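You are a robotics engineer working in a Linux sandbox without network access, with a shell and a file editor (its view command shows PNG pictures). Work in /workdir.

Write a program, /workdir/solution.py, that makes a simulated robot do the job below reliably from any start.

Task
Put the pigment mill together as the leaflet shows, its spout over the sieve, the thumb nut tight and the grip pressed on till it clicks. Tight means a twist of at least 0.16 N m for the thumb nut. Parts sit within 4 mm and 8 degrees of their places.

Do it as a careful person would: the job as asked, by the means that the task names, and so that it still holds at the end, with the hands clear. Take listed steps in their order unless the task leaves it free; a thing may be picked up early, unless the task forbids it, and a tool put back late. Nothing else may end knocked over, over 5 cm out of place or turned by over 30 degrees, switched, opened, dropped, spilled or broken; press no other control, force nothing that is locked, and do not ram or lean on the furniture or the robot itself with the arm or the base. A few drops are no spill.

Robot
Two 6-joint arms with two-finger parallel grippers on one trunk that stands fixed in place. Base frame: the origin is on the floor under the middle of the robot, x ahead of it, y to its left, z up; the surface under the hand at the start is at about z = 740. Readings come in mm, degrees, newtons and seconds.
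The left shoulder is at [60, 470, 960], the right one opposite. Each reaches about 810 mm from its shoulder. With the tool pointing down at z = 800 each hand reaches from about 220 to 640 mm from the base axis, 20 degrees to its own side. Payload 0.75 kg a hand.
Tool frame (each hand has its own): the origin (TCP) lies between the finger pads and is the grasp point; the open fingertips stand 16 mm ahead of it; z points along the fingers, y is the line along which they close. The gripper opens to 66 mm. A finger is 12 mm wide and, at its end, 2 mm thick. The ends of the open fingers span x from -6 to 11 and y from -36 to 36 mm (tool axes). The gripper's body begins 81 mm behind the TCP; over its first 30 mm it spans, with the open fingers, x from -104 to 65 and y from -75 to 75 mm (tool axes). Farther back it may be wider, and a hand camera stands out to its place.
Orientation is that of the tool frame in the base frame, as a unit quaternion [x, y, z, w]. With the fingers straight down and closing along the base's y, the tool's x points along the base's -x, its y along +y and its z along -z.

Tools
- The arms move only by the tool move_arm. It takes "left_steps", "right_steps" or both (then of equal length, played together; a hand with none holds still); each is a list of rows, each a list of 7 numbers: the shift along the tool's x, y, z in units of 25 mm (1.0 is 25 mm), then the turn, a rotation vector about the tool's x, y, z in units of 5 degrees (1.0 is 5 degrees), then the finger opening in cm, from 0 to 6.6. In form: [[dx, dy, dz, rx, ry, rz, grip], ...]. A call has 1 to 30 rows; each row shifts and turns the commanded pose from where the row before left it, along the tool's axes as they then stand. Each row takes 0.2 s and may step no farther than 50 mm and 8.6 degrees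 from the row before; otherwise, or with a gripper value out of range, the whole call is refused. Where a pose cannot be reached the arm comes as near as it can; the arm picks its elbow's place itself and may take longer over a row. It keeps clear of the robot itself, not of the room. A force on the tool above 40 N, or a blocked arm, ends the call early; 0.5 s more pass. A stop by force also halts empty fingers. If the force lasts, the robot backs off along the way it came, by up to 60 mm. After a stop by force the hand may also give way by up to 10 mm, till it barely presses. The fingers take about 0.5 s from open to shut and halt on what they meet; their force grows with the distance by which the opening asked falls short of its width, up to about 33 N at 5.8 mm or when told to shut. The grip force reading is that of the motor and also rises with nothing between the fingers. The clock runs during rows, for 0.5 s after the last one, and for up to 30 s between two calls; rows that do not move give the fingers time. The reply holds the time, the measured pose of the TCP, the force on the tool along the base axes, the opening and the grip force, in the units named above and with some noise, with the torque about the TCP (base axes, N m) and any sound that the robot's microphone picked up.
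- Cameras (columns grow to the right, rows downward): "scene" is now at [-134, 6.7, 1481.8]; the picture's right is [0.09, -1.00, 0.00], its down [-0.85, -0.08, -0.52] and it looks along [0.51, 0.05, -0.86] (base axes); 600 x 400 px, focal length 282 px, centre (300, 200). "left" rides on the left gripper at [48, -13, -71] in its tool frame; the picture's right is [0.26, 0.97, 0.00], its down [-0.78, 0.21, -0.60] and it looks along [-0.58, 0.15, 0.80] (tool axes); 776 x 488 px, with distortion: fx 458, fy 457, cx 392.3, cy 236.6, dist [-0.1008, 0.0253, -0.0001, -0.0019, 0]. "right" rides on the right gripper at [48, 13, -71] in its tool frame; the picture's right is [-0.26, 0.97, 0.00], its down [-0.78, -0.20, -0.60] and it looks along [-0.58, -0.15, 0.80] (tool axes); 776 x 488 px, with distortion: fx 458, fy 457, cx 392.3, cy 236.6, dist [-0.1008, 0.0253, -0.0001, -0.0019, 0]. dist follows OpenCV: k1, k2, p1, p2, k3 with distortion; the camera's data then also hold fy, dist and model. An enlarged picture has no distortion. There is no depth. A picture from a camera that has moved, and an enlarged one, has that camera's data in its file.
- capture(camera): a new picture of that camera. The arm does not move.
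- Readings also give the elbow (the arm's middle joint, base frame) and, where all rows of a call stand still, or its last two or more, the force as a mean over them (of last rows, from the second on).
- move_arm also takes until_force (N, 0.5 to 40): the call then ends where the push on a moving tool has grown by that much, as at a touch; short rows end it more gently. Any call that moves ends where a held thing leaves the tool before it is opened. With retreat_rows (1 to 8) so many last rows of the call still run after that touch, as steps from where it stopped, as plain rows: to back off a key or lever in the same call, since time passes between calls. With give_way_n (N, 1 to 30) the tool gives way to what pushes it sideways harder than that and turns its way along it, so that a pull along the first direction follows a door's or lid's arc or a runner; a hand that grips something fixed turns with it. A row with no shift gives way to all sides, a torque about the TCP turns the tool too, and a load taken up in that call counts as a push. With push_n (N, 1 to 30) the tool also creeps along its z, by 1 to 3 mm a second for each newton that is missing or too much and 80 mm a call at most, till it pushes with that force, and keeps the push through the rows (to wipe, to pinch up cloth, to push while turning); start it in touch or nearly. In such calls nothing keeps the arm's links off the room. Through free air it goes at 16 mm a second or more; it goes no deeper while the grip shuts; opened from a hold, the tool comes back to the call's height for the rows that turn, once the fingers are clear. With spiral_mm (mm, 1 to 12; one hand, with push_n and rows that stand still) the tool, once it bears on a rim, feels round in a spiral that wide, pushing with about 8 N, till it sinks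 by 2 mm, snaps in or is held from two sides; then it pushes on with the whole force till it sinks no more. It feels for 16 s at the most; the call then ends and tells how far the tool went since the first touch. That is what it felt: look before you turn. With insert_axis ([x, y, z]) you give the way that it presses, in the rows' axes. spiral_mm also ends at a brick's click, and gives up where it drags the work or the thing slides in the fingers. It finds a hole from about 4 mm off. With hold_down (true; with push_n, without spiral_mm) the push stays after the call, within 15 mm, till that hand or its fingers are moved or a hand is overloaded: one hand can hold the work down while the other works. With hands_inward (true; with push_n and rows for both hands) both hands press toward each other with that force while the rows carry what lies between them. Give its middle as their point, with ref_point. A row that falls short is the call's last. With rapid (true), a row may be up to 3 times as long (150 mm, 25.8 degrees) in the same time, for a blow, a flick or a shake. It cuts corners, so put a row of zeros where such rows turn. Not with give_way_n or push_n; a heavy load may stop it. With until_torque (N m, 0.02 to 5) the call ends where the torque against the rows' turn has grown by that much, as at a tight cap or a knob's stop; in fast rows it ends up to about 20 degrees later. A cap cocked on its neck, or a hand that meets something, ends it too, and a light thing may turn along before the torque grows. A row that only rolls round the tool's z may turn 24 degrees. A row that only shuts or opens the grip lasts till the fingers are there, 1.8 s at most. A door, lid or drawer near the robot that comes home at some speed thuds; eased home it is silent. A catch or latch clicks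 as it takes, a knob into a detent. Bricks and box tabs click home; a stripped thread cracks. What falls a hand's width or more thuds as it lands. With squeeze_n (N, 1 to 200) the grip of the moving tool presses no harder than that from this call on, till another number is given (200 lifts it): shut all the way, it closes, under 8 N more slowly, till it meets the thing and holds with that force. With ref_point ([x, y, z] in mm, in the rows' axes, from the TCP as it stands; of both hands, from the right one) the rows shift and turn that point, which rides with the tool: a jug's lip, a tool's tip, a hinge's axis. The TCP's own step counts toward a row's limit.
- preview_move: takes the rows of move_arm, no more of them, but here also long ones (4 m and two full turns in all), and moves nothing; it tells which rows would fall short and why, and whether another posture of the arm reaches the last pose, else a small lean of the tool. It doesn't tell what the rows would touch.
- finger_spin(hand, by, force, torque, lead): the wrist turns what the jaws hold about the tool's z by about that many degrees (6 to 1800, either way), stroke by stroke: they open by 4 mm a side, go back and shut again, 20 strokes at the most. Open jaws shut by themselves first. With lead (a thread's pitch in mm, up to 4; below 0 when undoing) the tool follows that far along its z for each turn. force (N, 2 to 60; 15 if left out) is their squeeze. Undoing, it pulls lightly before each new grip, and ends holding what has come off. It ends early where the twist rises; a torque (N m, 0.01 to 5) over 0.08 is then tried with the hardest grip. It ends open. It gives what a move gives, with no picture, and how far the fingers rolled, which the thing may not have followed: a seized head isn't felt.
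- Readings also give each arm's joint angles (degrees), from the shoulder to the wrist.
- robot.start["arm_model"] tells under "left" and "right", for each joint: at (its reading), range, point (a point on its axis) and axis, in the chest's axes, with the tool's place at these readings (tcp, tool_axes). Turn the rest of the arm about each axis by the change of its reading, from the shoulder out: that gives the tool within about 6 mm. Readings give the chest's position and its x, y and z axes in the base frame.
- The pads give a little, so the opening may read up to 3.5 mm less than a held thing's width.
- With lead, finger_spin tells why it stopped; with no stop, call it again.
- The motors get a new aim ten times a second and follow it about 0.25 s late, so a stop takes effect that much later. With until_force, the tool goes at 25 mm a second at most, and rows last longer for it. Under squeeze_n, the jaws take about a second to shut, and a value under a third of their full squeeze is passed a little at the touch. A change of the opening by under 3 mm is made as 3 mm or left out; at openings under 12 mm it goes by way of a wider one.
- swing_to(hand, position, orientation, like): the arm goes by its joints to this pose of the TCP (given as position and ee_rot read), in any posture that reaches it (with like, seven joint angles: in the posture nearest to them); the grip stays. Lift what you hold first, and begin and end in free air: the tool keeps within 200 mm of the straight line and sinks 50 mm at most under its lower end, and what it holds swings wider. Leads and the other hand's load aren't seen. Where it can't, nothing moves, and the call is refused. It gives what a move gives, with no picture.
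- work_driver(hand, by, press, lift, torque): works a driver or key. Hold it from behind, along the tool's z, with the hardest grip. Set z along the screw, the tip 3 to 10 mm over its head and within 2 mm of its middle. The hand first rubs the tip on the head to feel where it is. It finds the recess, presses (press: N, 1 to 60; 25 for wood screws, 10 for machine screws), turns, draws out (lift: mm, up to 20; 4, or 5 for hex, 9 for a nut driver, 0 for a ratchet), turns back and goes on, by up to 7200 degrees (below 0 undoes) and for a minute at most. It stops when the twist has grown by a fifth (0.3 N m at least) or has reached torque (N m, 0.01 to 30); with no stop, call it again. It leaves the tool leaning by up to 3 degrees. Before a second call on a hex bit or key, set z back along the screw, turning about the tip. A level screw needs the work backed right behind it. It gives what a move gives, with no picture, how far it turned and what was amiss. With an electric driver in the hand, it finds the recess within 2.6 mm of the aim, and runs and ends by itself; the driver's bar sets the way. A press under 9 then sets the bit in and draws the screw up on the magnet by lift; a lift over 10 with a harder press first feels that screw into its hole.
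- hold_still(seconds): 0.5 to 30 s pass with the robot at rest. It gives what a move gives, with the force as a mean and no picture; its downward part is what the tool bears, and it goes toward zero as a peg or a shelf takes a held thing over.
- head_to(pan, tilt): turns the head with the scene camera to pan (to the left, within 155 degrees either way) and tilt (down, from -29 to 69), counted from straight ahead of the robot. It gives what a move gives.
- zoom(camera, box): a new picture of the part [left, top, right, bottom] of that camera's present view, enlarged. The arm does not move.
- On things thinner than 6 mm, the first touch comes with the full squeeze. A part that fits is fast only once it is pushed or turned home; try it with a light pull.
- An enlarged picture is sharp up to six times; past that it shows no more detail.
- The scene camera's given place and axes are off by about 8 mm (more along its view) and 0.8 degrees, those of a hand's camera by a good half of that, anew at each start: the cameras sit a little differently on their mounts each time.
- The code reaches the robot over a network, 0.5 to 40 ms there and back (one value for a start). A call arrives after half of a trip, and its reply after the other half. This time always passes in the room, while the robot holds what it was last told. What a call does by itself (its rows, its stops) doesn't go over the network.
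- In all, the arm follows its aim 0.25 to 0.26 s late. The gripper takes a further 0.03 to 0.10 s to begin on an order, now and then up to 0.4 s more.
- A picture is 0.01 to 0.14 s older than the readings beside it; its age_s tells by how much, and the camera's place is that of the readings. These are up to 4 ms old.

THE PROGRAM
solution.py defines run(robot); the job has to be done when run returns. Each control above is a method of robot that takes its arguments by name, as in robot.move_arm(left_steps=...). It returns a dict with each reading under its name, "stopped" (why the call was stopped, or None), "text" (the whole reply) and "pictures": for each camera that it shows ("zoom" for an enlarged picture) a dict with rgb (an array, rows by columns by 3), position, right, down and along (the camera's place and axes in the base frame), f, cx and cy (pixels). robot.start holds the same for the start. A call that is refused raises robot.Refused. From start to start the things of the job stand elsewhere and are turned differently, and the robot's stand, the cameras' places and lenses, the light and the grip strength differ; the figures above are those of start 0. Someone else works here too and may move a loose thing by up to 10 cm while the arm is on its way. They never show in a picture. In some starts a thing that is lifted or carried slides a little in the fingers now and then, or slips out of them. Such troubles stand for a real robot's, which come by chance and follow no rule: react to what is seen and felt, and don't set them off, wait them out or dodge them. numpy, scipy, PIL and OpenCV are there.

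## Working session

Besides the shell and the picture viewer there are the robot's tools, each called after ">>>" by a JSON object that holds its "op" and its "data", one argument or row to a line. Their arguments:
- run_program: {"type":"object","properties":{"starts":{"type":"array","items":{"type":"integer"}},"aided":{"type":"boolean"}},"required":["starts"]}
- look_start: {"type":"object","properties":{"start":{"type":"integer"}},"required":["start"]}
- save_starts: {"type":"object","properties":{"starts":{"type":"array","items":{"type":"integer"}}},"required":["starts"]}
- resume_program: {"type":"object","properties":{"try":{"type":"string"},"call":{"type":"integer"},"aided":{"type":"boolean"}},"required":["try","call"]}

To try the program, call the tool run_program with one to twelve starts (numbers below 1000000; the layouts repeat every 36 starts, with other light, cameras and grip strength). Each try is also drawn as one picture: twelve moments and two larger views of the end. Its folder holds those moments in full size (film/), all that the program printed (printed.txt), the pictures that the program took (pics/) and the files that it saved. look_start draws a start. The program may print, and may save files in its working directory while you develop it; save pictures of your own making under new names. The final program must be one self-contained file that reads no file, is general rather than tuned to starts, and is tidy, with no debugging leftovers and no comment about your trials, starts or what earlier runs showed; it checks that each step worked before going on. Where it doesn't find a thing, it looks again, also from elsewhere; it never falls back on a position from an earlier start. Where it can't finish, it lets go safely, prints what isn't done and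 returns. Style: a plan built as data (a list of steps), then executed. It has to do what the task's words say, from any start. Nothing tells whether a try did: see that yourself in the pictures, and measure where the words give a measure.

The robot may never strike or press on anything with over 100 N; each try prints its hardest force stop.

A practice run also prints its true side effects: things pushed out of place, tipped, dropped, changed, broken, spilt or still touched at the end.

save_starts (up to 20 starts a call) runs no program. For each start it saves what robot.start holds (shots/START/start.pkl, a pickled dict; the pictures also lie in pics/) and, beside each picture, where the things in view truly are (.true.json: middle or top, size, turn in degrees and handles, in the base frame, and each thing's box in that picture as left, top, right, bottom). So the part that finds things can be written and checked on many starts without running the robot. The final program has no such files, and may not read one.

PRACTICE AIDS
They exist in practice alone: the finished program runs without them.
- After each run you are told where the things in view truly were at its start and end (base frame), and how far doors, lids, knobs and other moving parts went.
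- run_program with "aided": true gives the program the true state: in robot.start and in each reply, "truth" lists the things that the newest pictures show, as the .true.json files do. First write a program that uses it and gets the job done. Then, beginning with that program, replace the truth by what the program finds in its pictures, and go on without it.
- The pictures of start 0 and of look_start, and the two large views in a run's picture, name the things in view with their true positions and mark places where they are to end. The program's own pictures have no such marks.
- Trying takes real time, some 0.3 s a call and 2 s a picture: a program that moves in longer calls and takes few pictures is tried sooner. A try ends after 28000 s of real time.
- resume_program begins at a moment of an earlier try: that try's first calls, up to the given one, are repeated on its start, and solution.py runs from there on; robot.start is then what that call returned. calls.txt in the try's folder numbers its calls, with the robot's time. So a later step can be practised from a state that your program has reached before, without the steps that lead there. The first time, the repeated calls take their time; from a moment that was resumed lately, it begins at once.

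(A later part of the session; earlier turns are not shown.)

```bash
cd /workdir && cat src/e_plan.py
```

```text
# ----------------------------------------------------------------------------
# Planning: grasps, places to look from and ways that touch nothing
# ----------------------------------------------------------------------------

BACK_OFF = 55.0
LIFT = 35.0
DETOUR = 4.0
BETWEEN_HANDS = (350.0, 0.0)
SKEWS = (0, -7, 7)
Move = namedtuple("Move", "arm tool grasp target last")


def clearance(points, radii, things, cap=30.0):
    """For each set of points with radii, the least room between them and the things."""
    least = np.full(len(points), cap)
    low, high = (points - radii[:, None]).min(1) - cap, (points + radii[:, None]).max(1) + cap
    for thing in things:
        corners = apply(thing.world, thing.shape.corners)
        first, last = corners.min(0), corners.max(0)
        sets = np.flatnonzero(((low < last) & (high > first)).all(1))
        outside = np.maximum(first - points[sets], points[sets] - last).max(2) - radii
        rows, columns = np.nonzero(outside < least[sets, None])
        if len(rows):
            room = thing.shape.clearance(apply(inv(thing.world), points[sets[rows], columns])) - radii[columns]
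            np.minimum.at(least, sets[rows], room)
    return least


class Station:
    """A pose in which a part can be taken or left, with what each grasp costs there.

    A part that is taken with skewed fingers rights itself between them."""

    def __init__(self, arms, part, T, things, rises=(LIFT,), turn=0.0, skews=(0,)):
        self.part, self.T, self.things, self.rises = part, T, things, rises
        floor = min(apply(T, part.shape.corners)[:, 2].min(), TABLE_HEIGHT + BOARD_THICKNESS) - BOARD_THICKNESS * (len(skews) > 1)
        self.costs, self.by_kind, self.checked = {}, {}, set()
        pads = shift(z=part.pad)
        self.tools = np.vstack([T @ part.grasps @ pads @ rx(skew) @ inv(pads) for skew in skews])
        self.kinds = np.tile(part.kinds, len(skews))
        handicaps = np.concatenate([part.grasp_costs + 0.3 * abs(skew) for skew in skews]) + 3 * np.abs(self.tools[:, 2, 1])
        tilts = np.degrees(np.arccos(np.clip(-self.tools[:, 2, 2], -1, 1)))
        for arm in arms:
            lowest = (self.tools[:, 2, :3] @ arm.tool.shape.corners.T).min(1) + self.tools[:, 2, 3]
            usable = np.flatnonzero((lowest > floor + 7) & (tilts < 100))
            usable = usable[np.isfinite(strain(arm.joints_for(self.tools[usable])))]
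            tools = self.tools[usable]
            ends = [tools, tools @ shift(z=-BACK_OFF), lifted(tools, rises[-1])] + [T @ rz(turn) @ inv(T) @ tools] * bool(turn)
            q = np.array([arm.joints_for(tools) for tools in ends])
            costs = np.full(len(self.tools), np.inf)
            costs[usable] = strain(q).max(0) + np.where(np.ptp(q, axis=0).max(1) > 40 + 2 * abs(turn), np.inf, 0)
            self.set_costs(arm, costs + handicaps + 0.6 * (tilts / 45) ** 2)

    def set_costs(self, arm, costs):
        self.costs[arm], self.by_kind[arm] = costs, np.full(self.kinds.max() + 1, np.inf)
        np.minimum.at(self.by_kind[arm], self.kinds, costs)

    def check(self, arm):
        """Adds the cost of coming near other things."""
        self.checked.add(arm)
        here = Frame(self.T, shape=self.part.shape)
        sweeps = [(shift(z=-back), 0, self.part.opening, self.things + [here]) for back in (0, 15, 35, BACK_OFF)]
        sweeps += [(np.eye(4), rise, self.part.width, self.things) for rise in self.rises]
        costs, room = self.costs[arm], np.full(len(self.tools), np.inf)
        for back, rise, opening, things in sweeps:
            left = np.flatnonzero((costs < 12) & (room > 0))
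            for some in np.array_split(left, len(left) // 200 + 1) if len(left) else ():
                q = arm.joints_for(lifted(self.tools[some] @ back, rise))
                room[some] = np.minimum(room[some], clearance(*arm.feelers(q, opening), things, cap=5.0))
        self.set_costs(arm, np.where((costs < 12) & (room > 0), costs + 2 * (1 - np.minimum(room, 5) / 5) ** 2, np.inf))

    def best(self, arm, kind):
        """The tool's pose for the best grasp of a kind, and that grasp in the part's frame."""
        i = np.where(self.kinds == kind, self.costs[arm], np.inf).argmin()
        return self.tools[i], self.part.grasps[i % len(self.part.grasps)]


def best_leg(start, end):
    """(cost, arm, kind of grasp) for taking a part from one station to another."""
    options = []
    for arm in start.costs:
        total = start.by_kind[arm] + end.by_kind[arm]
        options.append((total.min(), arm, total.argmin()))
    return min(options, key=lambda option: option[0])


def best_route(routes):
    """The cheapest of these lists of stations, as (cost, stations, legs)."""
    while routes:
        legs = [[best_leg(a, b) for a, b in zip(route, route[1:])] for route in routes]
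        costs = [sum(leg[0] for leg in own) + DETOUR * (len(own) - 1) for own in legs]
        i = int(np.argmin(costs))
        unchecked = [(station, leg[1]) for j, leg in enumerate(legs[i]) for station in routes[i][j:j + 2]
                     if leg[1] not in station.checked]
        if not unchecked or not np.isfinite(costs[i]):
            return costs[i], routes[i], legs[i]
        station, arm = unchecked[0]
        station.check(arm)
        routes = [route for route, cost in zip(routes, costs) if np.isfinite(cost)]
    return np.inf, [], []


class Bench:
    """What is known of the work place."""

    def __init__(self, link):
        self.link, self.arms, self.parts = link, link.arms, mill_parts()
        self.stand = Frame(np.eye(4), shape=stand_shape())
        self.board = Frame(np.eye(4), shape=board_shape())
        self.brackets = Frame(np.eye(4), self.board, bracket_shape())
        table = Shape().solid(box(150, 1100, -1200, 1200, 600, TABLE_HEIGHT))
        self.deck = Frame(np.eye(4), shape=Shape().solid(box(-400, 200, -580, 580, 600, 835)))
        self.fixtures = [Frame(np.eye(4), shape=table), self.deck]
        self.random = np.random.default_rng(0)

    def other(self, arm):
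        return self.arms[arm is self.arms[0]]

    def obstacles(self, *without):
        return self.fixtures + [part for part in self.parts.values() if part.found and part not in without]

    def clutter(self, part):
        """What stands on the table and on the board, besides the part."""
        return [thing for thing in self.obstacles(part)[1:] if thing is not self.board]

    def coming(self, part):
        """The parts that are still to go on the mill before this one, where they will be."""
        earlier = itertools.takewhile(lambda other: other is not part, self.parts.values())
        return [Frame(other.seat, self.stand, other.shape) for other in earlier if not other.seated]

    def solids(self):
        """All that can hide something from a camera."""
        parts = [part for part in self.parts.values() if part.found]
        return [self.stand, self.board, *parts, *self.arms[0].bodies(), *self.arms[1].bodies()]

    def seat(self, part):
        """Where the part is to end, going by the part that locates it."""
        base = self.parts.get(part.base)
        if base is not None and base.seated:
            return base.world @ inv(base.seat) @ part.seat
        return self.stand.world @ part.seat

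    def height(self, part):
        return (inv(self.seat(part)) @ part.world)[2, 3]

    def offset(self, part):
        """How far a part is off its seat: (mm, degrees)."""
        miss = gap(part.world, part.nearest(self.seat(part)))
        return norm(miss[:3]), norm(miss[3:])

    def over_seat(self, part):
        return norm((self.seat(part)[:3, 3] - part.centre)[:2]) < 20 and self.height(part) > -10

    def rise(self, part):
        """How far a part has to be lifted to be free."""
        return max(part.clear + 12 - self.height(part), 5) if self.over_seat(part) else LIFT

    def set_seated(self, part):
        """Takes the part to be on its seat, turned as it was last seen."""
        seat = self.stand.world @ part.seat
        yaw = wrap(twist(inv(seat) @ part.world), part.symmetry) if part.symmetry else 0
        part.T = inv(self.stand.world) @ self.seat(part) if part.name == "grip" else part.seat @ rz(yaw)
        part.parent, part.seated = self.stand, True

    def set_loose(self, part):
        part.T, part.parent, part.seated = part.world, None, False

    def stages(self, part, lying, every, count=10):
        """Free poses on the board, with the part upright or on its side, at every 30 degrees of this much turn."""
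        posture = ry(90) @ pose(-part.middle) if lying else np.eye(4)
        posture = lifted(posture, -apply(posture, part.shape.corners)[:, 2].min())
        radius = max(part.girth, part.height / 2)
        low, high = BOARD.min(0) + radius + 15, BOARD.max(0) - radius - 15
        grid = np.stack(np.meshgrid(np.arange(low[0], high[0], 20), np.linspace(low[1], high[1], 10)), -1).reshape(-1, 2)
        spots = apply(self.board.world, at_height(grid, 0))
        things = self.clutter(part) + self.coming(part)
        room = clearance(spots[:, None] + 4 * UP, np.array([radius]), things, cap=30.0)
        chosen = []
        for i in np.argsort(norm(spots[:, :2] - BETWEEN_HANDS, axis=1) / 10 - room):
            if room[i] > 12 and all(norm(spots[i] - other) > 75 for other in chosen):
                chosen.append(spots[i])
        poses = np.array([pose(spot) @ rz(yaw) @ posture for spot in chosen[:count] for yaw in range(0, max(every, 1), 30)]).reshape(-1, 4, 4)
        points = part.shape.skin @ np.swapaxes(poses[:, :3, :3], 1, 2) + poses[:, None, :3, 3]
        return poses[clearance(points, np.zeros(points.shape[1]), things, cap=12.0) > 10]

    def easiest(self, arm, tools, costs, opening, things, push=(0, 0, 0)):
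        """The cost and index of the best of these tool poses that can be reached from above, and pushed on from."""
        ends = np.array([arm.joints_for(pose(step) @ tools) for step in ((0, 0, 0), LIFT * UP, push, push + LIFT * UP)])
        costs = costs + strain(ends).max(0) + np.where(np.ptp(ends, axis=0).max(1) > 40, np.inf, 0)
        fixed = [thing for thing in things if getattr(thing, "seated", True)]
        for i in np.argsort(costs)[:np.isfinite(costs).sum()]:
            if all(clearance(*arm.feelers(q, opening), near, cap=2.0).min() > 0 for q, near in ((ends[:2, i], things), (ends[2:, i], fixed))):
                return costs[i], i
        return np.inf, 0

    def resting_place(self, arm):
        """Where an arm can put down what it holds."""
        part = arm.held
        upright, lying = (self.stages(part, lying, 360) for lying in (False, True))
        options = [(T, 1 if part.name == "grip" else 0) for T in upright]
        options += [(T @ rz(twist(inv(T) @ part.world) + roll), 0 if part.name == "grip" else 20) for T in lying for roll in (-45, 0, 45)]
        if part.taken_from is not None:
            options.append((part.taken_from, 2))
        places, costs = np.array([T for T, _ in options]).reshape(-1, 4, 4), np.array([cost for _, cost in options])
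        costs = costs + norm(places[:, :3, 3] - part.centre, axis=1) / 100
        cost, i = self.easiest(arm, places @ inv(part.T), costs, part.opening, self.obstacles(part))
        if not np.isfinite(cost):
            raise Trouble(f"no place to put the {part.name} down")
        return places[i]

    def best_press(self, part):
        """The arm, and its pose in the part's frame, for pressing on the part's top with shut fingers."""
        turns = list(itertools.product(range(0, 360, 15), range(-50, 51, 10)))
        touches = np.array([shift(z=part.height) @ tool_turn(azimuth, tilt) @ shift(-2 - 5 * np.sign(tilt), 0, -16) for azimuth, tilt in turns])
        costs = (np.array(turns)[:, 1] / 25) ** 2
        cost, i, arm = min(((*self.easiest(arm, part.world @ touches, costs, 0, self.obstacles(part)), arm) for arm in self.arms),
                           key=lambda option: option[0])
        if not np.isfinite(cost):
            raise Trouble(f"no hand can press on the {part.name}")
        return arm, touches[i]

    def next_move(self, part, turn=0.0, aside=False):
        """The first leg of the best way to bring a part to its seat and turn it there, directly or by way of the board.

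        With aside, the way has to lead over the board. Returns None if no hand can take the part."""
        things = self.obstacles(part)
        later = things + self.coming(part)
        here = Station(self.arms, part, part.world, things, (self.rise(part),), skews=SKEWS)
        seats = [Station(self.arms, part, self.seat(part) @ rz(yaw), later, (part.clear / 2, part.clear + 10), turn)
                 for yaw in ((0, 10, 20) if turn else (0,))]
        direct = [] if aside else [[here, seat] for seat in seats]
        (cost, stations, legs), stages = best_route(direct), []
        for lying in [True] if part.name == "grip" or lean(part.world) > 140 else [False, True][:1 + (lean(part.world) > 40)]:
            if cost > (DETOUR + 9 if stages else DETOUR + 1):
                stages += [Station(self.arms, part, T, later) for T in self.stages(part, lying, 360 if lying else part.symmetry)
                           if not aside or norm(apply(T, part.middle) - part.centre) > 60]
                cost, stations, legs = best_route(direct + [[here, stage, seat] for stage in stages for seat in seats])
        if not np.isfinite(cost):
            cost, stations, legs = best_route([[here, stage] for stage in stages if norm(gap(here.T, stage.T)) > 90])
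        if not np.isfinite(cost):
            return None
        log('route', part.name, round(cost, 2), [(round(float(c), 2), a.name) for c, a, k in legs], [s.T[:3, 3].round().tolist() for s in stations])  #DEV
        _, arm, kind = legs[0]
        tool, grasp = here.best(arm, kind)
        return Move(arm, tool, grasp, stations[1].best(arm, kind)[0] @ inv(grasp), stations[1] in seats)

    def grasp_cost(self, part, T, things):
        """What the best grasp costs for a part that lies at this pose among these things."""
        station = Station(self.arms, part, T, things, skews=SKEWS)
        for arm in self.arms:
            station.check(arm)
        return min(costs.min() for costs in station.costs.values())

    def badly_placed(self, part):
        """Whether a loose part may roll off the table, or will be hard to take once the mill has grown."""
        points = apply(inv(self.board.world) @ part.world, part.shape.corners)
        if lean(part.world) > 45 and ground(points).min() < 0:
            return True
        things = self.obstacles(part)
        return (norm((part.centre - self.stand.world[:3, 3])[:2]) < 220
                and self.grasp_cost(part, part.world, things + self.coming(part)) > self.grasp_cost(part, part.world, things) + 3)

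    def hindrances(self, part):
        """The loose parts without which this one could be taken."""
        near = [other for other in self.parts.values() if other.found and not other.seated and 0 < norm(other.centre - part.centre) < 170]
        return [other for other in near if np.isfinite(self.grasp_cost(part, part.world, self.obstacles(part, other)))]

    def best_shove(self, part):
        """How shut fingers can push a part to where it can be taken: the arm, its first pose and the shift."""
        skin, things, options = apply(part.world, part.shape.skin), self.obstacles(part), []
        turns = list(itertools.product(range(0, 360, 20), range(0, 61, 10), range(0, 360, 90)))
        hands = np.array([tool_turn(azimuth, tilt) @ rz(roll) @ shift(-2, 0, -16) for azimuth, tilt, roll in turns])
        for azimuth, length in itertools.product(range(0, 360, 30), (35, 80)):
            way = rz(azimuth)[:3, 0]
            track = skin + np.linspace(8, length, 6)[:, None, None] * way + 3 * UP
            end = pose(way * length) @ part.world
            if clearance(track, np.zeros(len(skin)), self.clutter(part) + [self.board]).min() < 0 or track[..., 0].min() < TABLE_FRONT + 30:
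                continue
            back = part.centre + way * (((skin - part.centre) @ way).min() - 9)
            tools = pose((*back[:2], skin[:, 2].min() + 7)) @ hands
            for arm in self.arms:
                cost, i = self.easiest(arm, tools, np.zeros(len(tools)), 0, things + [part], way * (length + 9))
                if np.isfinite(cost):
                    options.append((cost + self.grasp_cost(part, end, things) + length / 50, arm, tools[i], way * (length + 9)))
        cost, *shove = min(options, key=lambda option: option[0], default=(np.inf,))
        if not np.isfinite(cost):
            raise Trouble(f"no hand can get at the {part.name}")
        return shove

    def turnable(self, arm, part, tools):
        """Which of a row of tool poses, a few degrees apart round the part, the arm can pass through."""
        q = arm.joints_for(tools)
        good = (strain(q) < 2.6) & (np.abs(np.diff(q, axis=0, prepend=q[:1])).max(1) < 14)
        if good.any():
            good[good] = clearance(*arm.feelers(q[good], part.opening), self.obstacles(part), cap=3.0) > 2
        return good

    def best_stroke(self, part, handy):
        """The arm, the grasp to begin with and the angle of the longest clockwise stroke for a part on the spindle."""
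        strokes, foot = [], lifted(self.seat(part), THREAD_START / 2)
        for arm, tilt in itertools.product(self.arms, np.arange(-45, 61, 3.75)):
            grasps = np.array([grasp_at(part.hold, azimuth, tilt, part.pad) for azimuth in range(720, 0, -5)])
            ends = np.flatnonzero(np.diff(np.r_[0, self.turnable(arm, part, foot @ grasps), 0])).reshape(-1, 2)
            strokes += [(arm, grasps[first], 5.0 * (last - 1 - first)) for first, last in ends]
        arm, grasp, angle = max(strokes, key=lambda s: s[2] * (1.15 if s[0] is handy else 1), default=(None, None, 0))
        if angle < 25:
            raise Trouble(f"no hand can turn the {part.name}")
        return arm, grasp, min(angle, 210.0)

    def viewpoints(self, arm, target, distances, tilts, margin, extra=()):
        """Postures that show the target just beyond the fingers: joint angles and lines of sight."""
        eye, sight = arm.camera.T[:3, 3], unit((-0.44, -0.11 * arm.side, 0.89))
        tools = np.array([pose(target) @ tool_turn(azimuth, tilt) @ pose(-eye - sight * distance)
                          for azimuth in range(0, 360, 15) for tilt in tilts for distance in distances])
        q = arm.joints_for(tools)
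        keep = strain(q) < 2
        if keep.any():
            keep[keep] = clearance(*arm.feelers(q[keep], WIDE_OPEN), self.obstacles() + list(extra), cap=margin + 1.0) > margin
        return q[keep], tools[keep, :3, :3] @ sight

    def way(self, arm, goal, margin):
        """Joint postures that lead the arm, with what it holds, to the goal."""
        things = self.obstacles(arm.held) + self.other(arm).bodies()
        load = None if arm.held is None else apply(arm.held.T, arm.held.shape.corners)
        opening = max(arm.width, arm.opening)
        ends = np.array([arm.q, goal])
        tips = arm.tool_at(ends)[:, :3, 3]

        def room(q):
            return clearance(*arm.feelers(q, opening, load), things, cap=margin + 1.0)

        slack = room(ends) - 1

        def free(q):
            away = norm(arm.tool_at(q)[:, None, :3, 3] - tips, axis=2)
            return room(q) >= np.minimum((slack + 0.15 * away).min(1), margin)

        def open_between(a, b):
            return free(np.linspace(a, b, int(np.abs(a - b) @ (9, 8, 7, 4, 4, 2) / 22) + 3)).all()

        if open_between(*ends):
            return [goal]
        raised = np.array([arm.joints_for(lifted(arm.tool_at(q), rise)) for q in ends for rise in (30, 70, 130, 200)])
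        blends = ends[0] + self.random.uniform(-0.1, 1.1, (70, 1)) * (ends[1] - ends[0])
        scatter = self.random.normal((0, -10, -5, 0, 0, 0), (12, 10, 12, 12, 14, 15), (70, 6))
        nodes = np.clip(np.vstack([raised, blends + scatter, PARKED]), LOWEST, HIGHEST)
        nodes = np.vstack([ends, nodes[free(nodes)]])
        places = arm.tool_at(nodes)[:, :3, 3]
        lengths = norm(places[:, None] - places, axis=2) + 1.5 * norm(nodes[:, None] - nodes, axis=2) + 60
        known = set()
        for _ in range(250):
            before = dijkstra(lengths, indices=1, return_predecessors=True)[1]
            if before[0] < 0:
                break
            chain = [0]
            while chain[-1] != 1:
                chain.append(before[chain[-1]])
            for a, b in zip(chain, chain[1:]):
                if (a, b) not in known and not open_between(nodes[a], nodes[b]):
                    lengths[a, b] = lengths[b, a] = 0
                    break
                known.add((a, b))
            else:
                return list(nodes[chain[1:]])
        raise Trouble(f"no free way for the {arm.name} arm")

    def travel(self, arm, goal, margin=18.0):
        arm.trim = np.eye(4)
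        if not within_reach(goal):
            raise Trouble(f"the {arm.name} arm cannot reach that")
        if np.abs(goal - arm.q).max() > 1.5:
            arm.run(self.way(arm, goal, margin), pace=1.0 if arm.held is None else 0.7)

    def reach(self, arm, tool):
        arm.trim = np.eye(4)
        self.travel(arm, arm.joints_for(tool))

    def park(self, arm):
        if np.abs(arm.q - PARKED).max() > 3:
            self.travel(arm, PARKED, margin=30.0)
            arm.take_stock()

    def park_both(self):
        """Parks the arms, first the one that is farther from the mill."""
        for arm in sorted(self.arms, key=lambda arm: -norm((arm.tool.T - self.stand.world)[:2, 3])):
            self.park(arm)
```

```bash
cd /workdir && cat src/d_arm.py && sed -n 262,292p src/g_job.py
```

```text
# ----------------------------------------------------------------------------
# The arms. Their joints are soft, have friction and read a little wrong, so
# each is led past its goal, and the readings are corrected by what the camera sees.
# ----------------------------------------------------------------------------

UPPER_ARM, FOREARM, HAND, ELBOW_SET = 305.85, 300.0, 199.7, 11.227
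LOWEST = np.array([-80, -90, 26, -165, 14, -168.0])
HIGHEST = np.array([110, 66.5, 165, 165, 119, 168.0])
PARKED = np.array([0, -42, 115, 0, 105, 0.0])


class Trouble(Exception):
    """Something did not go as planned; the step may be tried again."""


def spins(axis, angles):
    R = np.zeros(np.shape(angles) + (3, 3))
    i, j = (axis + 1) % 3, (axis + 2) % 3
    R[..., axis, axis] = 1
    R[..., i, i] = R[..., j, j] = np.cos(np.radians(angles))
    R[..., j, i] = np.sin(np.radians(angles))
    R[..., i, j] = -R[..., j, i]
    return R


def shoulder_of(side):
    return np.array([60, -470.0 * side, 960])


def forward(side, q):
    """The tool's pose, the elbow and the wrist for joint angles (any number of sets)."""
    q = np.moveaxis(np.asarray(q, float), -1, 0)
    waist = spins(2, side * q[0])
    elbow = shoulder_of(side) + (waist @ spins(1, q[1] + ELBOW_SET))[..., 2] * UPPER_ARM
    forearm = waist @ spins(1, q[1] + q[2])
    wrist = elbow + forearm[..., 2] * FOREARM
    T = np.zeros(q[0].shape + (4, 4))
    T[..., :3, :3] = forearm @ spins(2, side * q[3]) @ spins(1, q[4]) @ spins(2, side * q[5])
    T[..., :3, 3], T[..., 3, 3] = wrist + T[..., :3, 2] * HAND, 1
    return T, elbow, wrist


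def backward(side, T):
    """Joint angles for tool poses; the elbow is straight where they are out of reach."""
    x, y, z = np.moveaxis(T[..., :3, 3] - T[..., :3, 2] * HAND - shoulder_of(side), -1, 0)
    span = np.sqrt(x * x + y * y + z * z)
    waist, slope = np.degrees(np.arctan2(y, x)), np.degrees(np.arctan2(np.hypot(x, y), z))
    upper, lower = (np.degrees(np.arccos(np.clip((a * a + span * span - b * b) / (2 * a * span), -1, 1)))
                    for a, b in ((UPPER_ARM, FOREARM), (FOREARM, UPPER_ARM)))
    M = np.swapaxes(spins(2, waist) @ spins(1, slope + lower), -1, -2) @ T[..., :3, :3]
    wrist = np.degrees([side * np.arctan2(M[..., 1, 2], M[..., 0, 2]), np.arccos(np.clip(M[..., 2, 2], -1, 1)),
                        side * np.arctan2(M[..., 2, 1], -M[..., 2, 0])])
    return np.stack([side * waist, slope - upper - ELBOW_SET, upper + lower + ELBOW_SET, *wrist], -1)


def strain(q):
    """How awkward postures are: near a joint's end, stretched, or with a straight wrist."""
    room = np.minimum(q - LOWEST, HIGHEST - q)
    cost = (np.maximum(1 - room / (15, 11.5, 43, 40, 16, 30), 0) ** 2) @ (2, 4, 4.7, 2, 2, 2)
    return np.where(room.min(-1) < 0, np.inf, cost)


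def within_reach(q):
    return (q > LOWEST - (5, 5, 7, 5, 8, 4)).all() and (q < HIGHEST + 3.5).all()


def eased(count):
    """Shares of a way for so many rows, starting and ending slowly."""
    speed = np.minimum(np.minimum(np.arange(count) + 0.5, count - 0.5 - np.arange(count)), 3)
    return np.cumsum(speed) / speed.sum()


class Arm:
    # Each joint's lag in degrees: a fixed share and a share for each metre of the lever that gravity has on it.
    SAG = np.array([[0, 0.04, -0.1, 0.15, -0.06, 0], [0, -2.5, -1.1, -3.0, -2.5, 0]])
    FRICTION = np.array([[0.26, -0.15, 0.1, 0.14, 0.1, 0.36], [0, 1.73, 1.0, 0, 0, 0]])
    SAG_PER_KG = np.array([0, -2.75, -2.9, -8.5, -3.3, 0])
    CALIBRATION_SPREAD = np.r_[[3.0] * 6, [1.5] * 3, [0.3] * 3, 10, 10, 4, 0.3, 0.3, 0.6]

    def __init__(self, link, name):
        self.link, self.name, self.side = link, name, -1 if name == "left" else 1
        self.calibration, self.sightings, self.trim = np.zeros(18), [], np.eye(4)
        self.tool = Frame(np.eye(4), shape=Shape())
        for limits in hand_boxes(self.side):
            self.tool.shape.solid(box(*limits))
        self.fingers = [Frame(np.eye(4), parent=self.tool, shape=finger_shape(side)) for side in (-1, 1)]
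        self.limb = Shape().solid(box(-38, 38, -38, 38, -40, 335))
        self.held, self.opening, self.push = None, WIDE_OPEN, 0.0
        self.way, self.extra = np.zeros(6), np.zeros((2, 6))
        self.read(link.robot.start)
        self.aim = forward(self.side, self.q)[0]
        picture = link.robot.start["pictures"][name]
        self.camera = Frame(inv(self.aim) @ camera_pose(picture), parent=self.tool)
        self.lens = View(picture, self.camera)

    def read(self, reply):
        """Takes in the readings, using the tool's pose to refine the joint angles."""
        q = np.delete(reply[self.name + "_joint angles"], 2)
        told = pose(reply[self.name + "_position"], Rotation.from_quat(reply[self.name + "_ee_rot"]).as_matrix())
        poses = forward(self.side, q + 0.01 * np.eye(7, 6, -1))[0]
        weights = np.repeat([0.6, 1.0], 3)
        J = np.array([gap(poses[0], T) for T in poses[1:]]).T * 100 * weights[:, None]
        self.q = q + np.linalg.solve(J.T @ J + np.eye(6), J.T @ (gap(poses[0], told) * weights))
        self.width = reply[self.name + "_width"]
        self.tool.T = self.tool_at(self.q)
        for finger, side in zip(self.fingers, (-1, 1)):
            finger.T = shift(y=side * self.width / 2)

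    def corrections(self, calibration=None):
        c = self.calibration if calibration is None else calibration
        shoulder = pose(shoulder_of(self.side))
        return nudge(shoulder, c[12:]) @ inv(shoulder), c[:6], nudge(np.eye(4), c[6:12])

    def tool_at(self, q):
        """Where the tool truly is when the joints read q."""
        base, offsets, tip = self.corrections()
        return self.trim @ base @ forward(self.side, q + offsets)[0] @ tip

    def joints_for(self, T):
        base, offsets, tip = self.corrections()
        return backward(self.side, inv(self.trim @ base) @ T @ inv(tip)) - offsets

    def calibrate(self, seen, focus):
        """Learns from the tool's pose as seen against something at the focus."""
        self.sightings.append((self.q, seen, pose(focus)))

        def misses(calibration):
            base, offsets, tip = self.corrections(calibration)
            tools = base @ forward(self.side, np.array([s[0] for s in self.sightings]) + offsets)[0] @ tip
            gaps = [gap(mark, T @ inv(true) @ mark) for T, (_, true, mark) in zip(tools, self.sightings)]
            return np.r_[np.ravel(np.array(gaps) / np.repeat([0.5, 0.15], 3)), calibration / self.CALIBRATION_SPREAD]

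        result = least_squares(misses, self.calibration, loss="soft_l1", f_scale=2, x_scale=self.CALIBRATION_SPREAD, ftol=1e-4)
        self.calibration, self.trim = result.x, np.eye(4)
        self.tool.T = self.tool_at(self.q)
        log(self.name, 'calibration', self.calibration, 'rms', np.sqrt((result.fun[:-18].reshape(-1, 6) ** 2).mean(0)) * np.repeat([0.5, 0.15], 3))  #DEV

    def set_trim(self, seen):
        """Makes the model agree with the tool's pose as seen, for the small moves that follow."""
        self.trim = seen @ inv(self.tool_at(self.q)) @ self.trim
        self.tool.T = self.tool_at(self.q)

    def feelers(self, q, opening, load=None):
        """Points on the arm and on a load (given in the tool's frame) for each posture, with their radii."""
        q = np.atleast_2d(q)
        tools = self.tool_at(q)
        own = gripper_feelers(self.side, opening)
        if load is not None:
            own = np.vstack([own, np.insert(load, 3, 1.0, 1)])
        _, elbow, wrist = forward(self.side, q + self.calibration[:6])
        joints = (np.broadcast_to(shoulder_of(self.side), elbow.shape), elbow, wrist)
        limbs = [a + t * (b - a) for a, b in zip(joints, joints[1:]) for t in np.linspace(0.25, 1, 7)]
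        points = own[:, :3] @ np.swapaxes(tools[:, :3, :3], 1, 2) + tools[:, None, :3, 3]
        return np.concatenate([points, np.stack(limbs, 1)], 1), np.r_[own[:, 3], np.full(len(limbs), 52.0)]

    def bodies(self, q=None):
        """The arm as solid things, as it stands or at joint angles q."""
        _, elbow, wrist = forward(self.side, (self.q if q is None else q) + self.calibration[:6])
        limbs = [Frame(pose(a) @ turn_onto(UP, b - a), shape=self.limb) for a, b in ((shoulder_of(self.side), elbow), (elbow, wrist))]
        if q is None:
            return [self.tool, *self.fingers, *limbs]
        tool = Frame(self.tool_at(q), shape=self.tool.shape)
        return [tool, *(Frame(f.T, parent=tool, shape=f.shape) for f in self.fingers), *limbs]

    def lead(self, q):
        """How far the command has to run ahead for the joints to slide on at q."""
        heights = forward(self.side, q + np.eye(7, 6, -1))[0][:, 2, 3]
        lever = (heights[0] - heights[1:]) / np.radians(1000)
        sag = self.SAG[0] + lever * (self.SAG[1] + self.SAG_PER_KG * ((self.held.mass if self.held else 0) - self.push / 9.8))
        friction = np.maximum(self.FRICTION[0] + np.abs(lever) * self.FRICTION[1], 0.1)
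        return sag + friction * self.way + self.extra[0] + (self.extra[1] - self.extra[0]) * (self.way + 1) / 2

    def rows_to(self, target):
        """The rows that take the commanded pose to the target."""
        step = gap(self.aim, target)
        count = int(max(norm(step[:3]) / 48, norm(step[3:]) / 8.3)) + 1
        rows, start = [], self.aim
        for i in range(1, count + 1):
            relative = inv(self.aim) @ nudge(start, step * i / count)
            row = np.round(np.r_[relative[:3, 3] / 25, rotvec(relative) / 5], 2)
            rows.append(row.tolist() + [round(float(self.opening) / 10, 2)])
            self.aim = self.aim @ nudge(np.eye(4), row * np.repeat([25, 5], 3))
        return rows

    def follow(self, path, rest=0, learn=True, **options):
        """Runs the joints through the path, one entry a row, then rests for some rows."""
        if not all(within_reach(q) for q in path[-1:]):
            raise Trouble(f"the {self.name} arm cannot reach that")
        rows, last = [], self.q
        first = last  #DEV
        for q in path:
            self.way = np.clip(self.way + (q - last) / 0.04, -1, 1)
            rows += self.rows_to(forward(self.side, q + self.lead(q))[0])
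            last = q
        rows += [[0.0] * 6 + [float(self.opening) / 10]] * rest
        for i in range(0, len(rows), 30):
            reply = self.link.call("move_arm", **{self.name + "_steps": rows[i:i + 30]}, **options)
            if reply["stopped"] and "until_torque" in options:
                return reply
            if reply["stopped"]:
                self.take_stock()
                raise Trouble(f"the {self.name} arm was stopped: {reply['stopped']}")
        miss = last - self.q
        if np.abs(miss).max() > 4:
            log('fell short', miss, reply['text'][-600:])  #DEV
            self.take_stock()
            raise Trouble(f"the {self.name} arm fell short")
        if len(path): DEV.setdefault('lag', []).append((self.side, self.q, lag(self), self.way, last - first, self.held and (self.held.name, self.held.centre), learn, np.r_[reply[self.name + '_force'], reply[self.name + '_ft_torque']], self.push))  #DEV
        if learn and len(path):
            self.extra += np.clip(miss, -0.5, 0.5) * (np.abs(self.way) == 1) * (0.16 + 0.08 * np.outer((-1, 1), self.way))
        return reply

    def take_stock(self):
        """Sets the commanded pose to where the arm is."""
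        self.way, self.push = np.zeros(6), 0.0
        self.aim = forward(self.side, self.q + self.lead(self.q))[0]
        try:
            self.link.call("swing_to", hand=self.name, position=self.aim[:3, 3].tolist(), like=np.insert(self.q, 2, 0).tolist(),
                           orientation=Rotation.from_matrix(self.aim[:3, :3]).as_quat().tolist())
        except Trouble:
            self.link.call("hold_still", seconds=0.5)

    def run(self, corners, pace=1.0, rest=2):
        """Goes through joint postures, easing into each."""
        path, last = [], self.q
        for q in corners:
            tools = self.tool_at(np.linspace(last, q, 9))
            steps = np.array([gap(a, b) for a, b in zip(tools, tools[1:])]) * 8
            rows = max(norm(steps[:, :3], axis=1).max() / 36, norm(steps[:, 3:], axis=1).max() / 7.5, np.abs(q - last).max() / 9)
            path += [last + t * (q - last) for t in eased(int(rows / pace) + 3)]
            last = q
        self.follow(path, rest)

    def line(self, target, step=8.0, rest=1, learn=True, **options):
        """Goes straight to a tool pose, by at most step mm a row."""
        start = self.tool_at(self.q)
        way = gap(start, target)
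        count = int(max(norm(way[:3]) / step, norm(way[3:]) / (0.4 * step))) + 2
        path = self.joints_for(np.array([nudge(start, way * t) for t in eased(count)]))
        return self.follow(path, rest, learn, **options)

    def settle(self, target, within=0.7, tries=4, step=8.0):
        """Goes straight to a tool pose in free air and corrects what is left."""
        for _ in range(tries):
            self.line(target, step)
            miss = gap(self.tool.T, target)
            log('  settle', miss)  #DEV
            if norm(miss[:3]) < within and norm(miss[3:]) < within:
                break

    def grip(self, opening, rest=1, **options):
        self.opening = opening
        return self.follow([], rest, **options)

    def look(self):
        return View(self.link.picture(self.name), self.camera)

    def close_up(self, target, radius):
        """An enlarged picture of the ball of this radius around the target."""
        size = self.lens.size
        half = min(radius * self.lens.f[0] / norm(target - self.camera.world[:3, 3]) / size[1], 0.5) * size
        middle = np.clip(self.lens.pixels(target), half, size - half)
        return View(self.link.picture(self.name, np.r_[middle - half, middle + half]), self.camera)


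class Link:
    """The way to the robot; it hands each reply's readings to the arms."""

    def __init__(self, robot):
        self.robot = robot
        self.arms = [Arm(self, name) for name in ("left", "right")]
        self.clicks = 0

    def call(self, control, **arguments):
        try:
            reply = getattr(self.robot, control)(**arguments)
        except self.robot.Refused as refusal:
            raise Trouble(f"{control} was refused: {refusal}") from refusal
        if "left_position" in reply:
            for arm in self.arms:
                arm.read(reply)
        self.clicks += bool(re.search("heard.*(click|snap)", reply["text"]))
        dev_reply(control, arguments, reply)  #DEV
        return reply

    def picture(self, camera, box=None):
        if box is None:
            return self.call("capture", camera=camera)["pictures"][camera]
        return self.call("zoom", camera=camera, box=[float(v) for v in box])["pictures"]["zoom"]



    def stir(self, arm, target, radius, turn):
        """Leads the held part round the target in a spiral, turning it to and fro, so that it finds its way in."""
        t = np.linspace(0, 1, 20)
        size = np.minimum(np.minimum(0.35 + t, 6 * (1 - t)), 1)
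        tools = [target @ shift(*(s * radius * np.array([np.cos(a), np.sin(a)]))) @ rz(s * turn * np.sin(0.7 * a)) @ inv(arm.held.T)
                 for s, a in zip(size, 6 * np.pi * t)]
        arm.follow(arm.joints_for(np.array(tools)), learn=False)

    def lower(self, arm, floor, radius):
        """Lowers the held part till it is floor mm above its seat, gently where the fit gets tight, stirring it if it stalls.

        Returns the height that it got to."""
        part, stalls = arm.held, 0
        target = part.nearest(self.bench.seat(part))

        def height():
            return part.world[2, 3] - target[2, 3]

        while height() > floor + 1.2 and stalls < 3:
            start = height()
            aim = max(floor - 2.5, min(part.entry, start) - 4.5 - stalls if start > part.entry - 5 else start - 20)
            arm.line(lifted(target, aim) @ inv(part.T), step=4, rest=0, learn=False)
            log('  lower', round(aim, 1), gap(lifted(target, aim), part.world))  #DEV
            if height() > max(aim + 3, floor + 1.2):
                self.stir(arm, lifted(target, aim), radius * (1 + 0.5 * stalls), 2 + stalls if part.symmetry else 0)
                log('  stirred', gap(lifted(target, aim), part.world))  #DEV
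            stalls = stalls + 1 if height() > start - 1.5 else 0
        return height()

    def put_down(self, arm, target):
```

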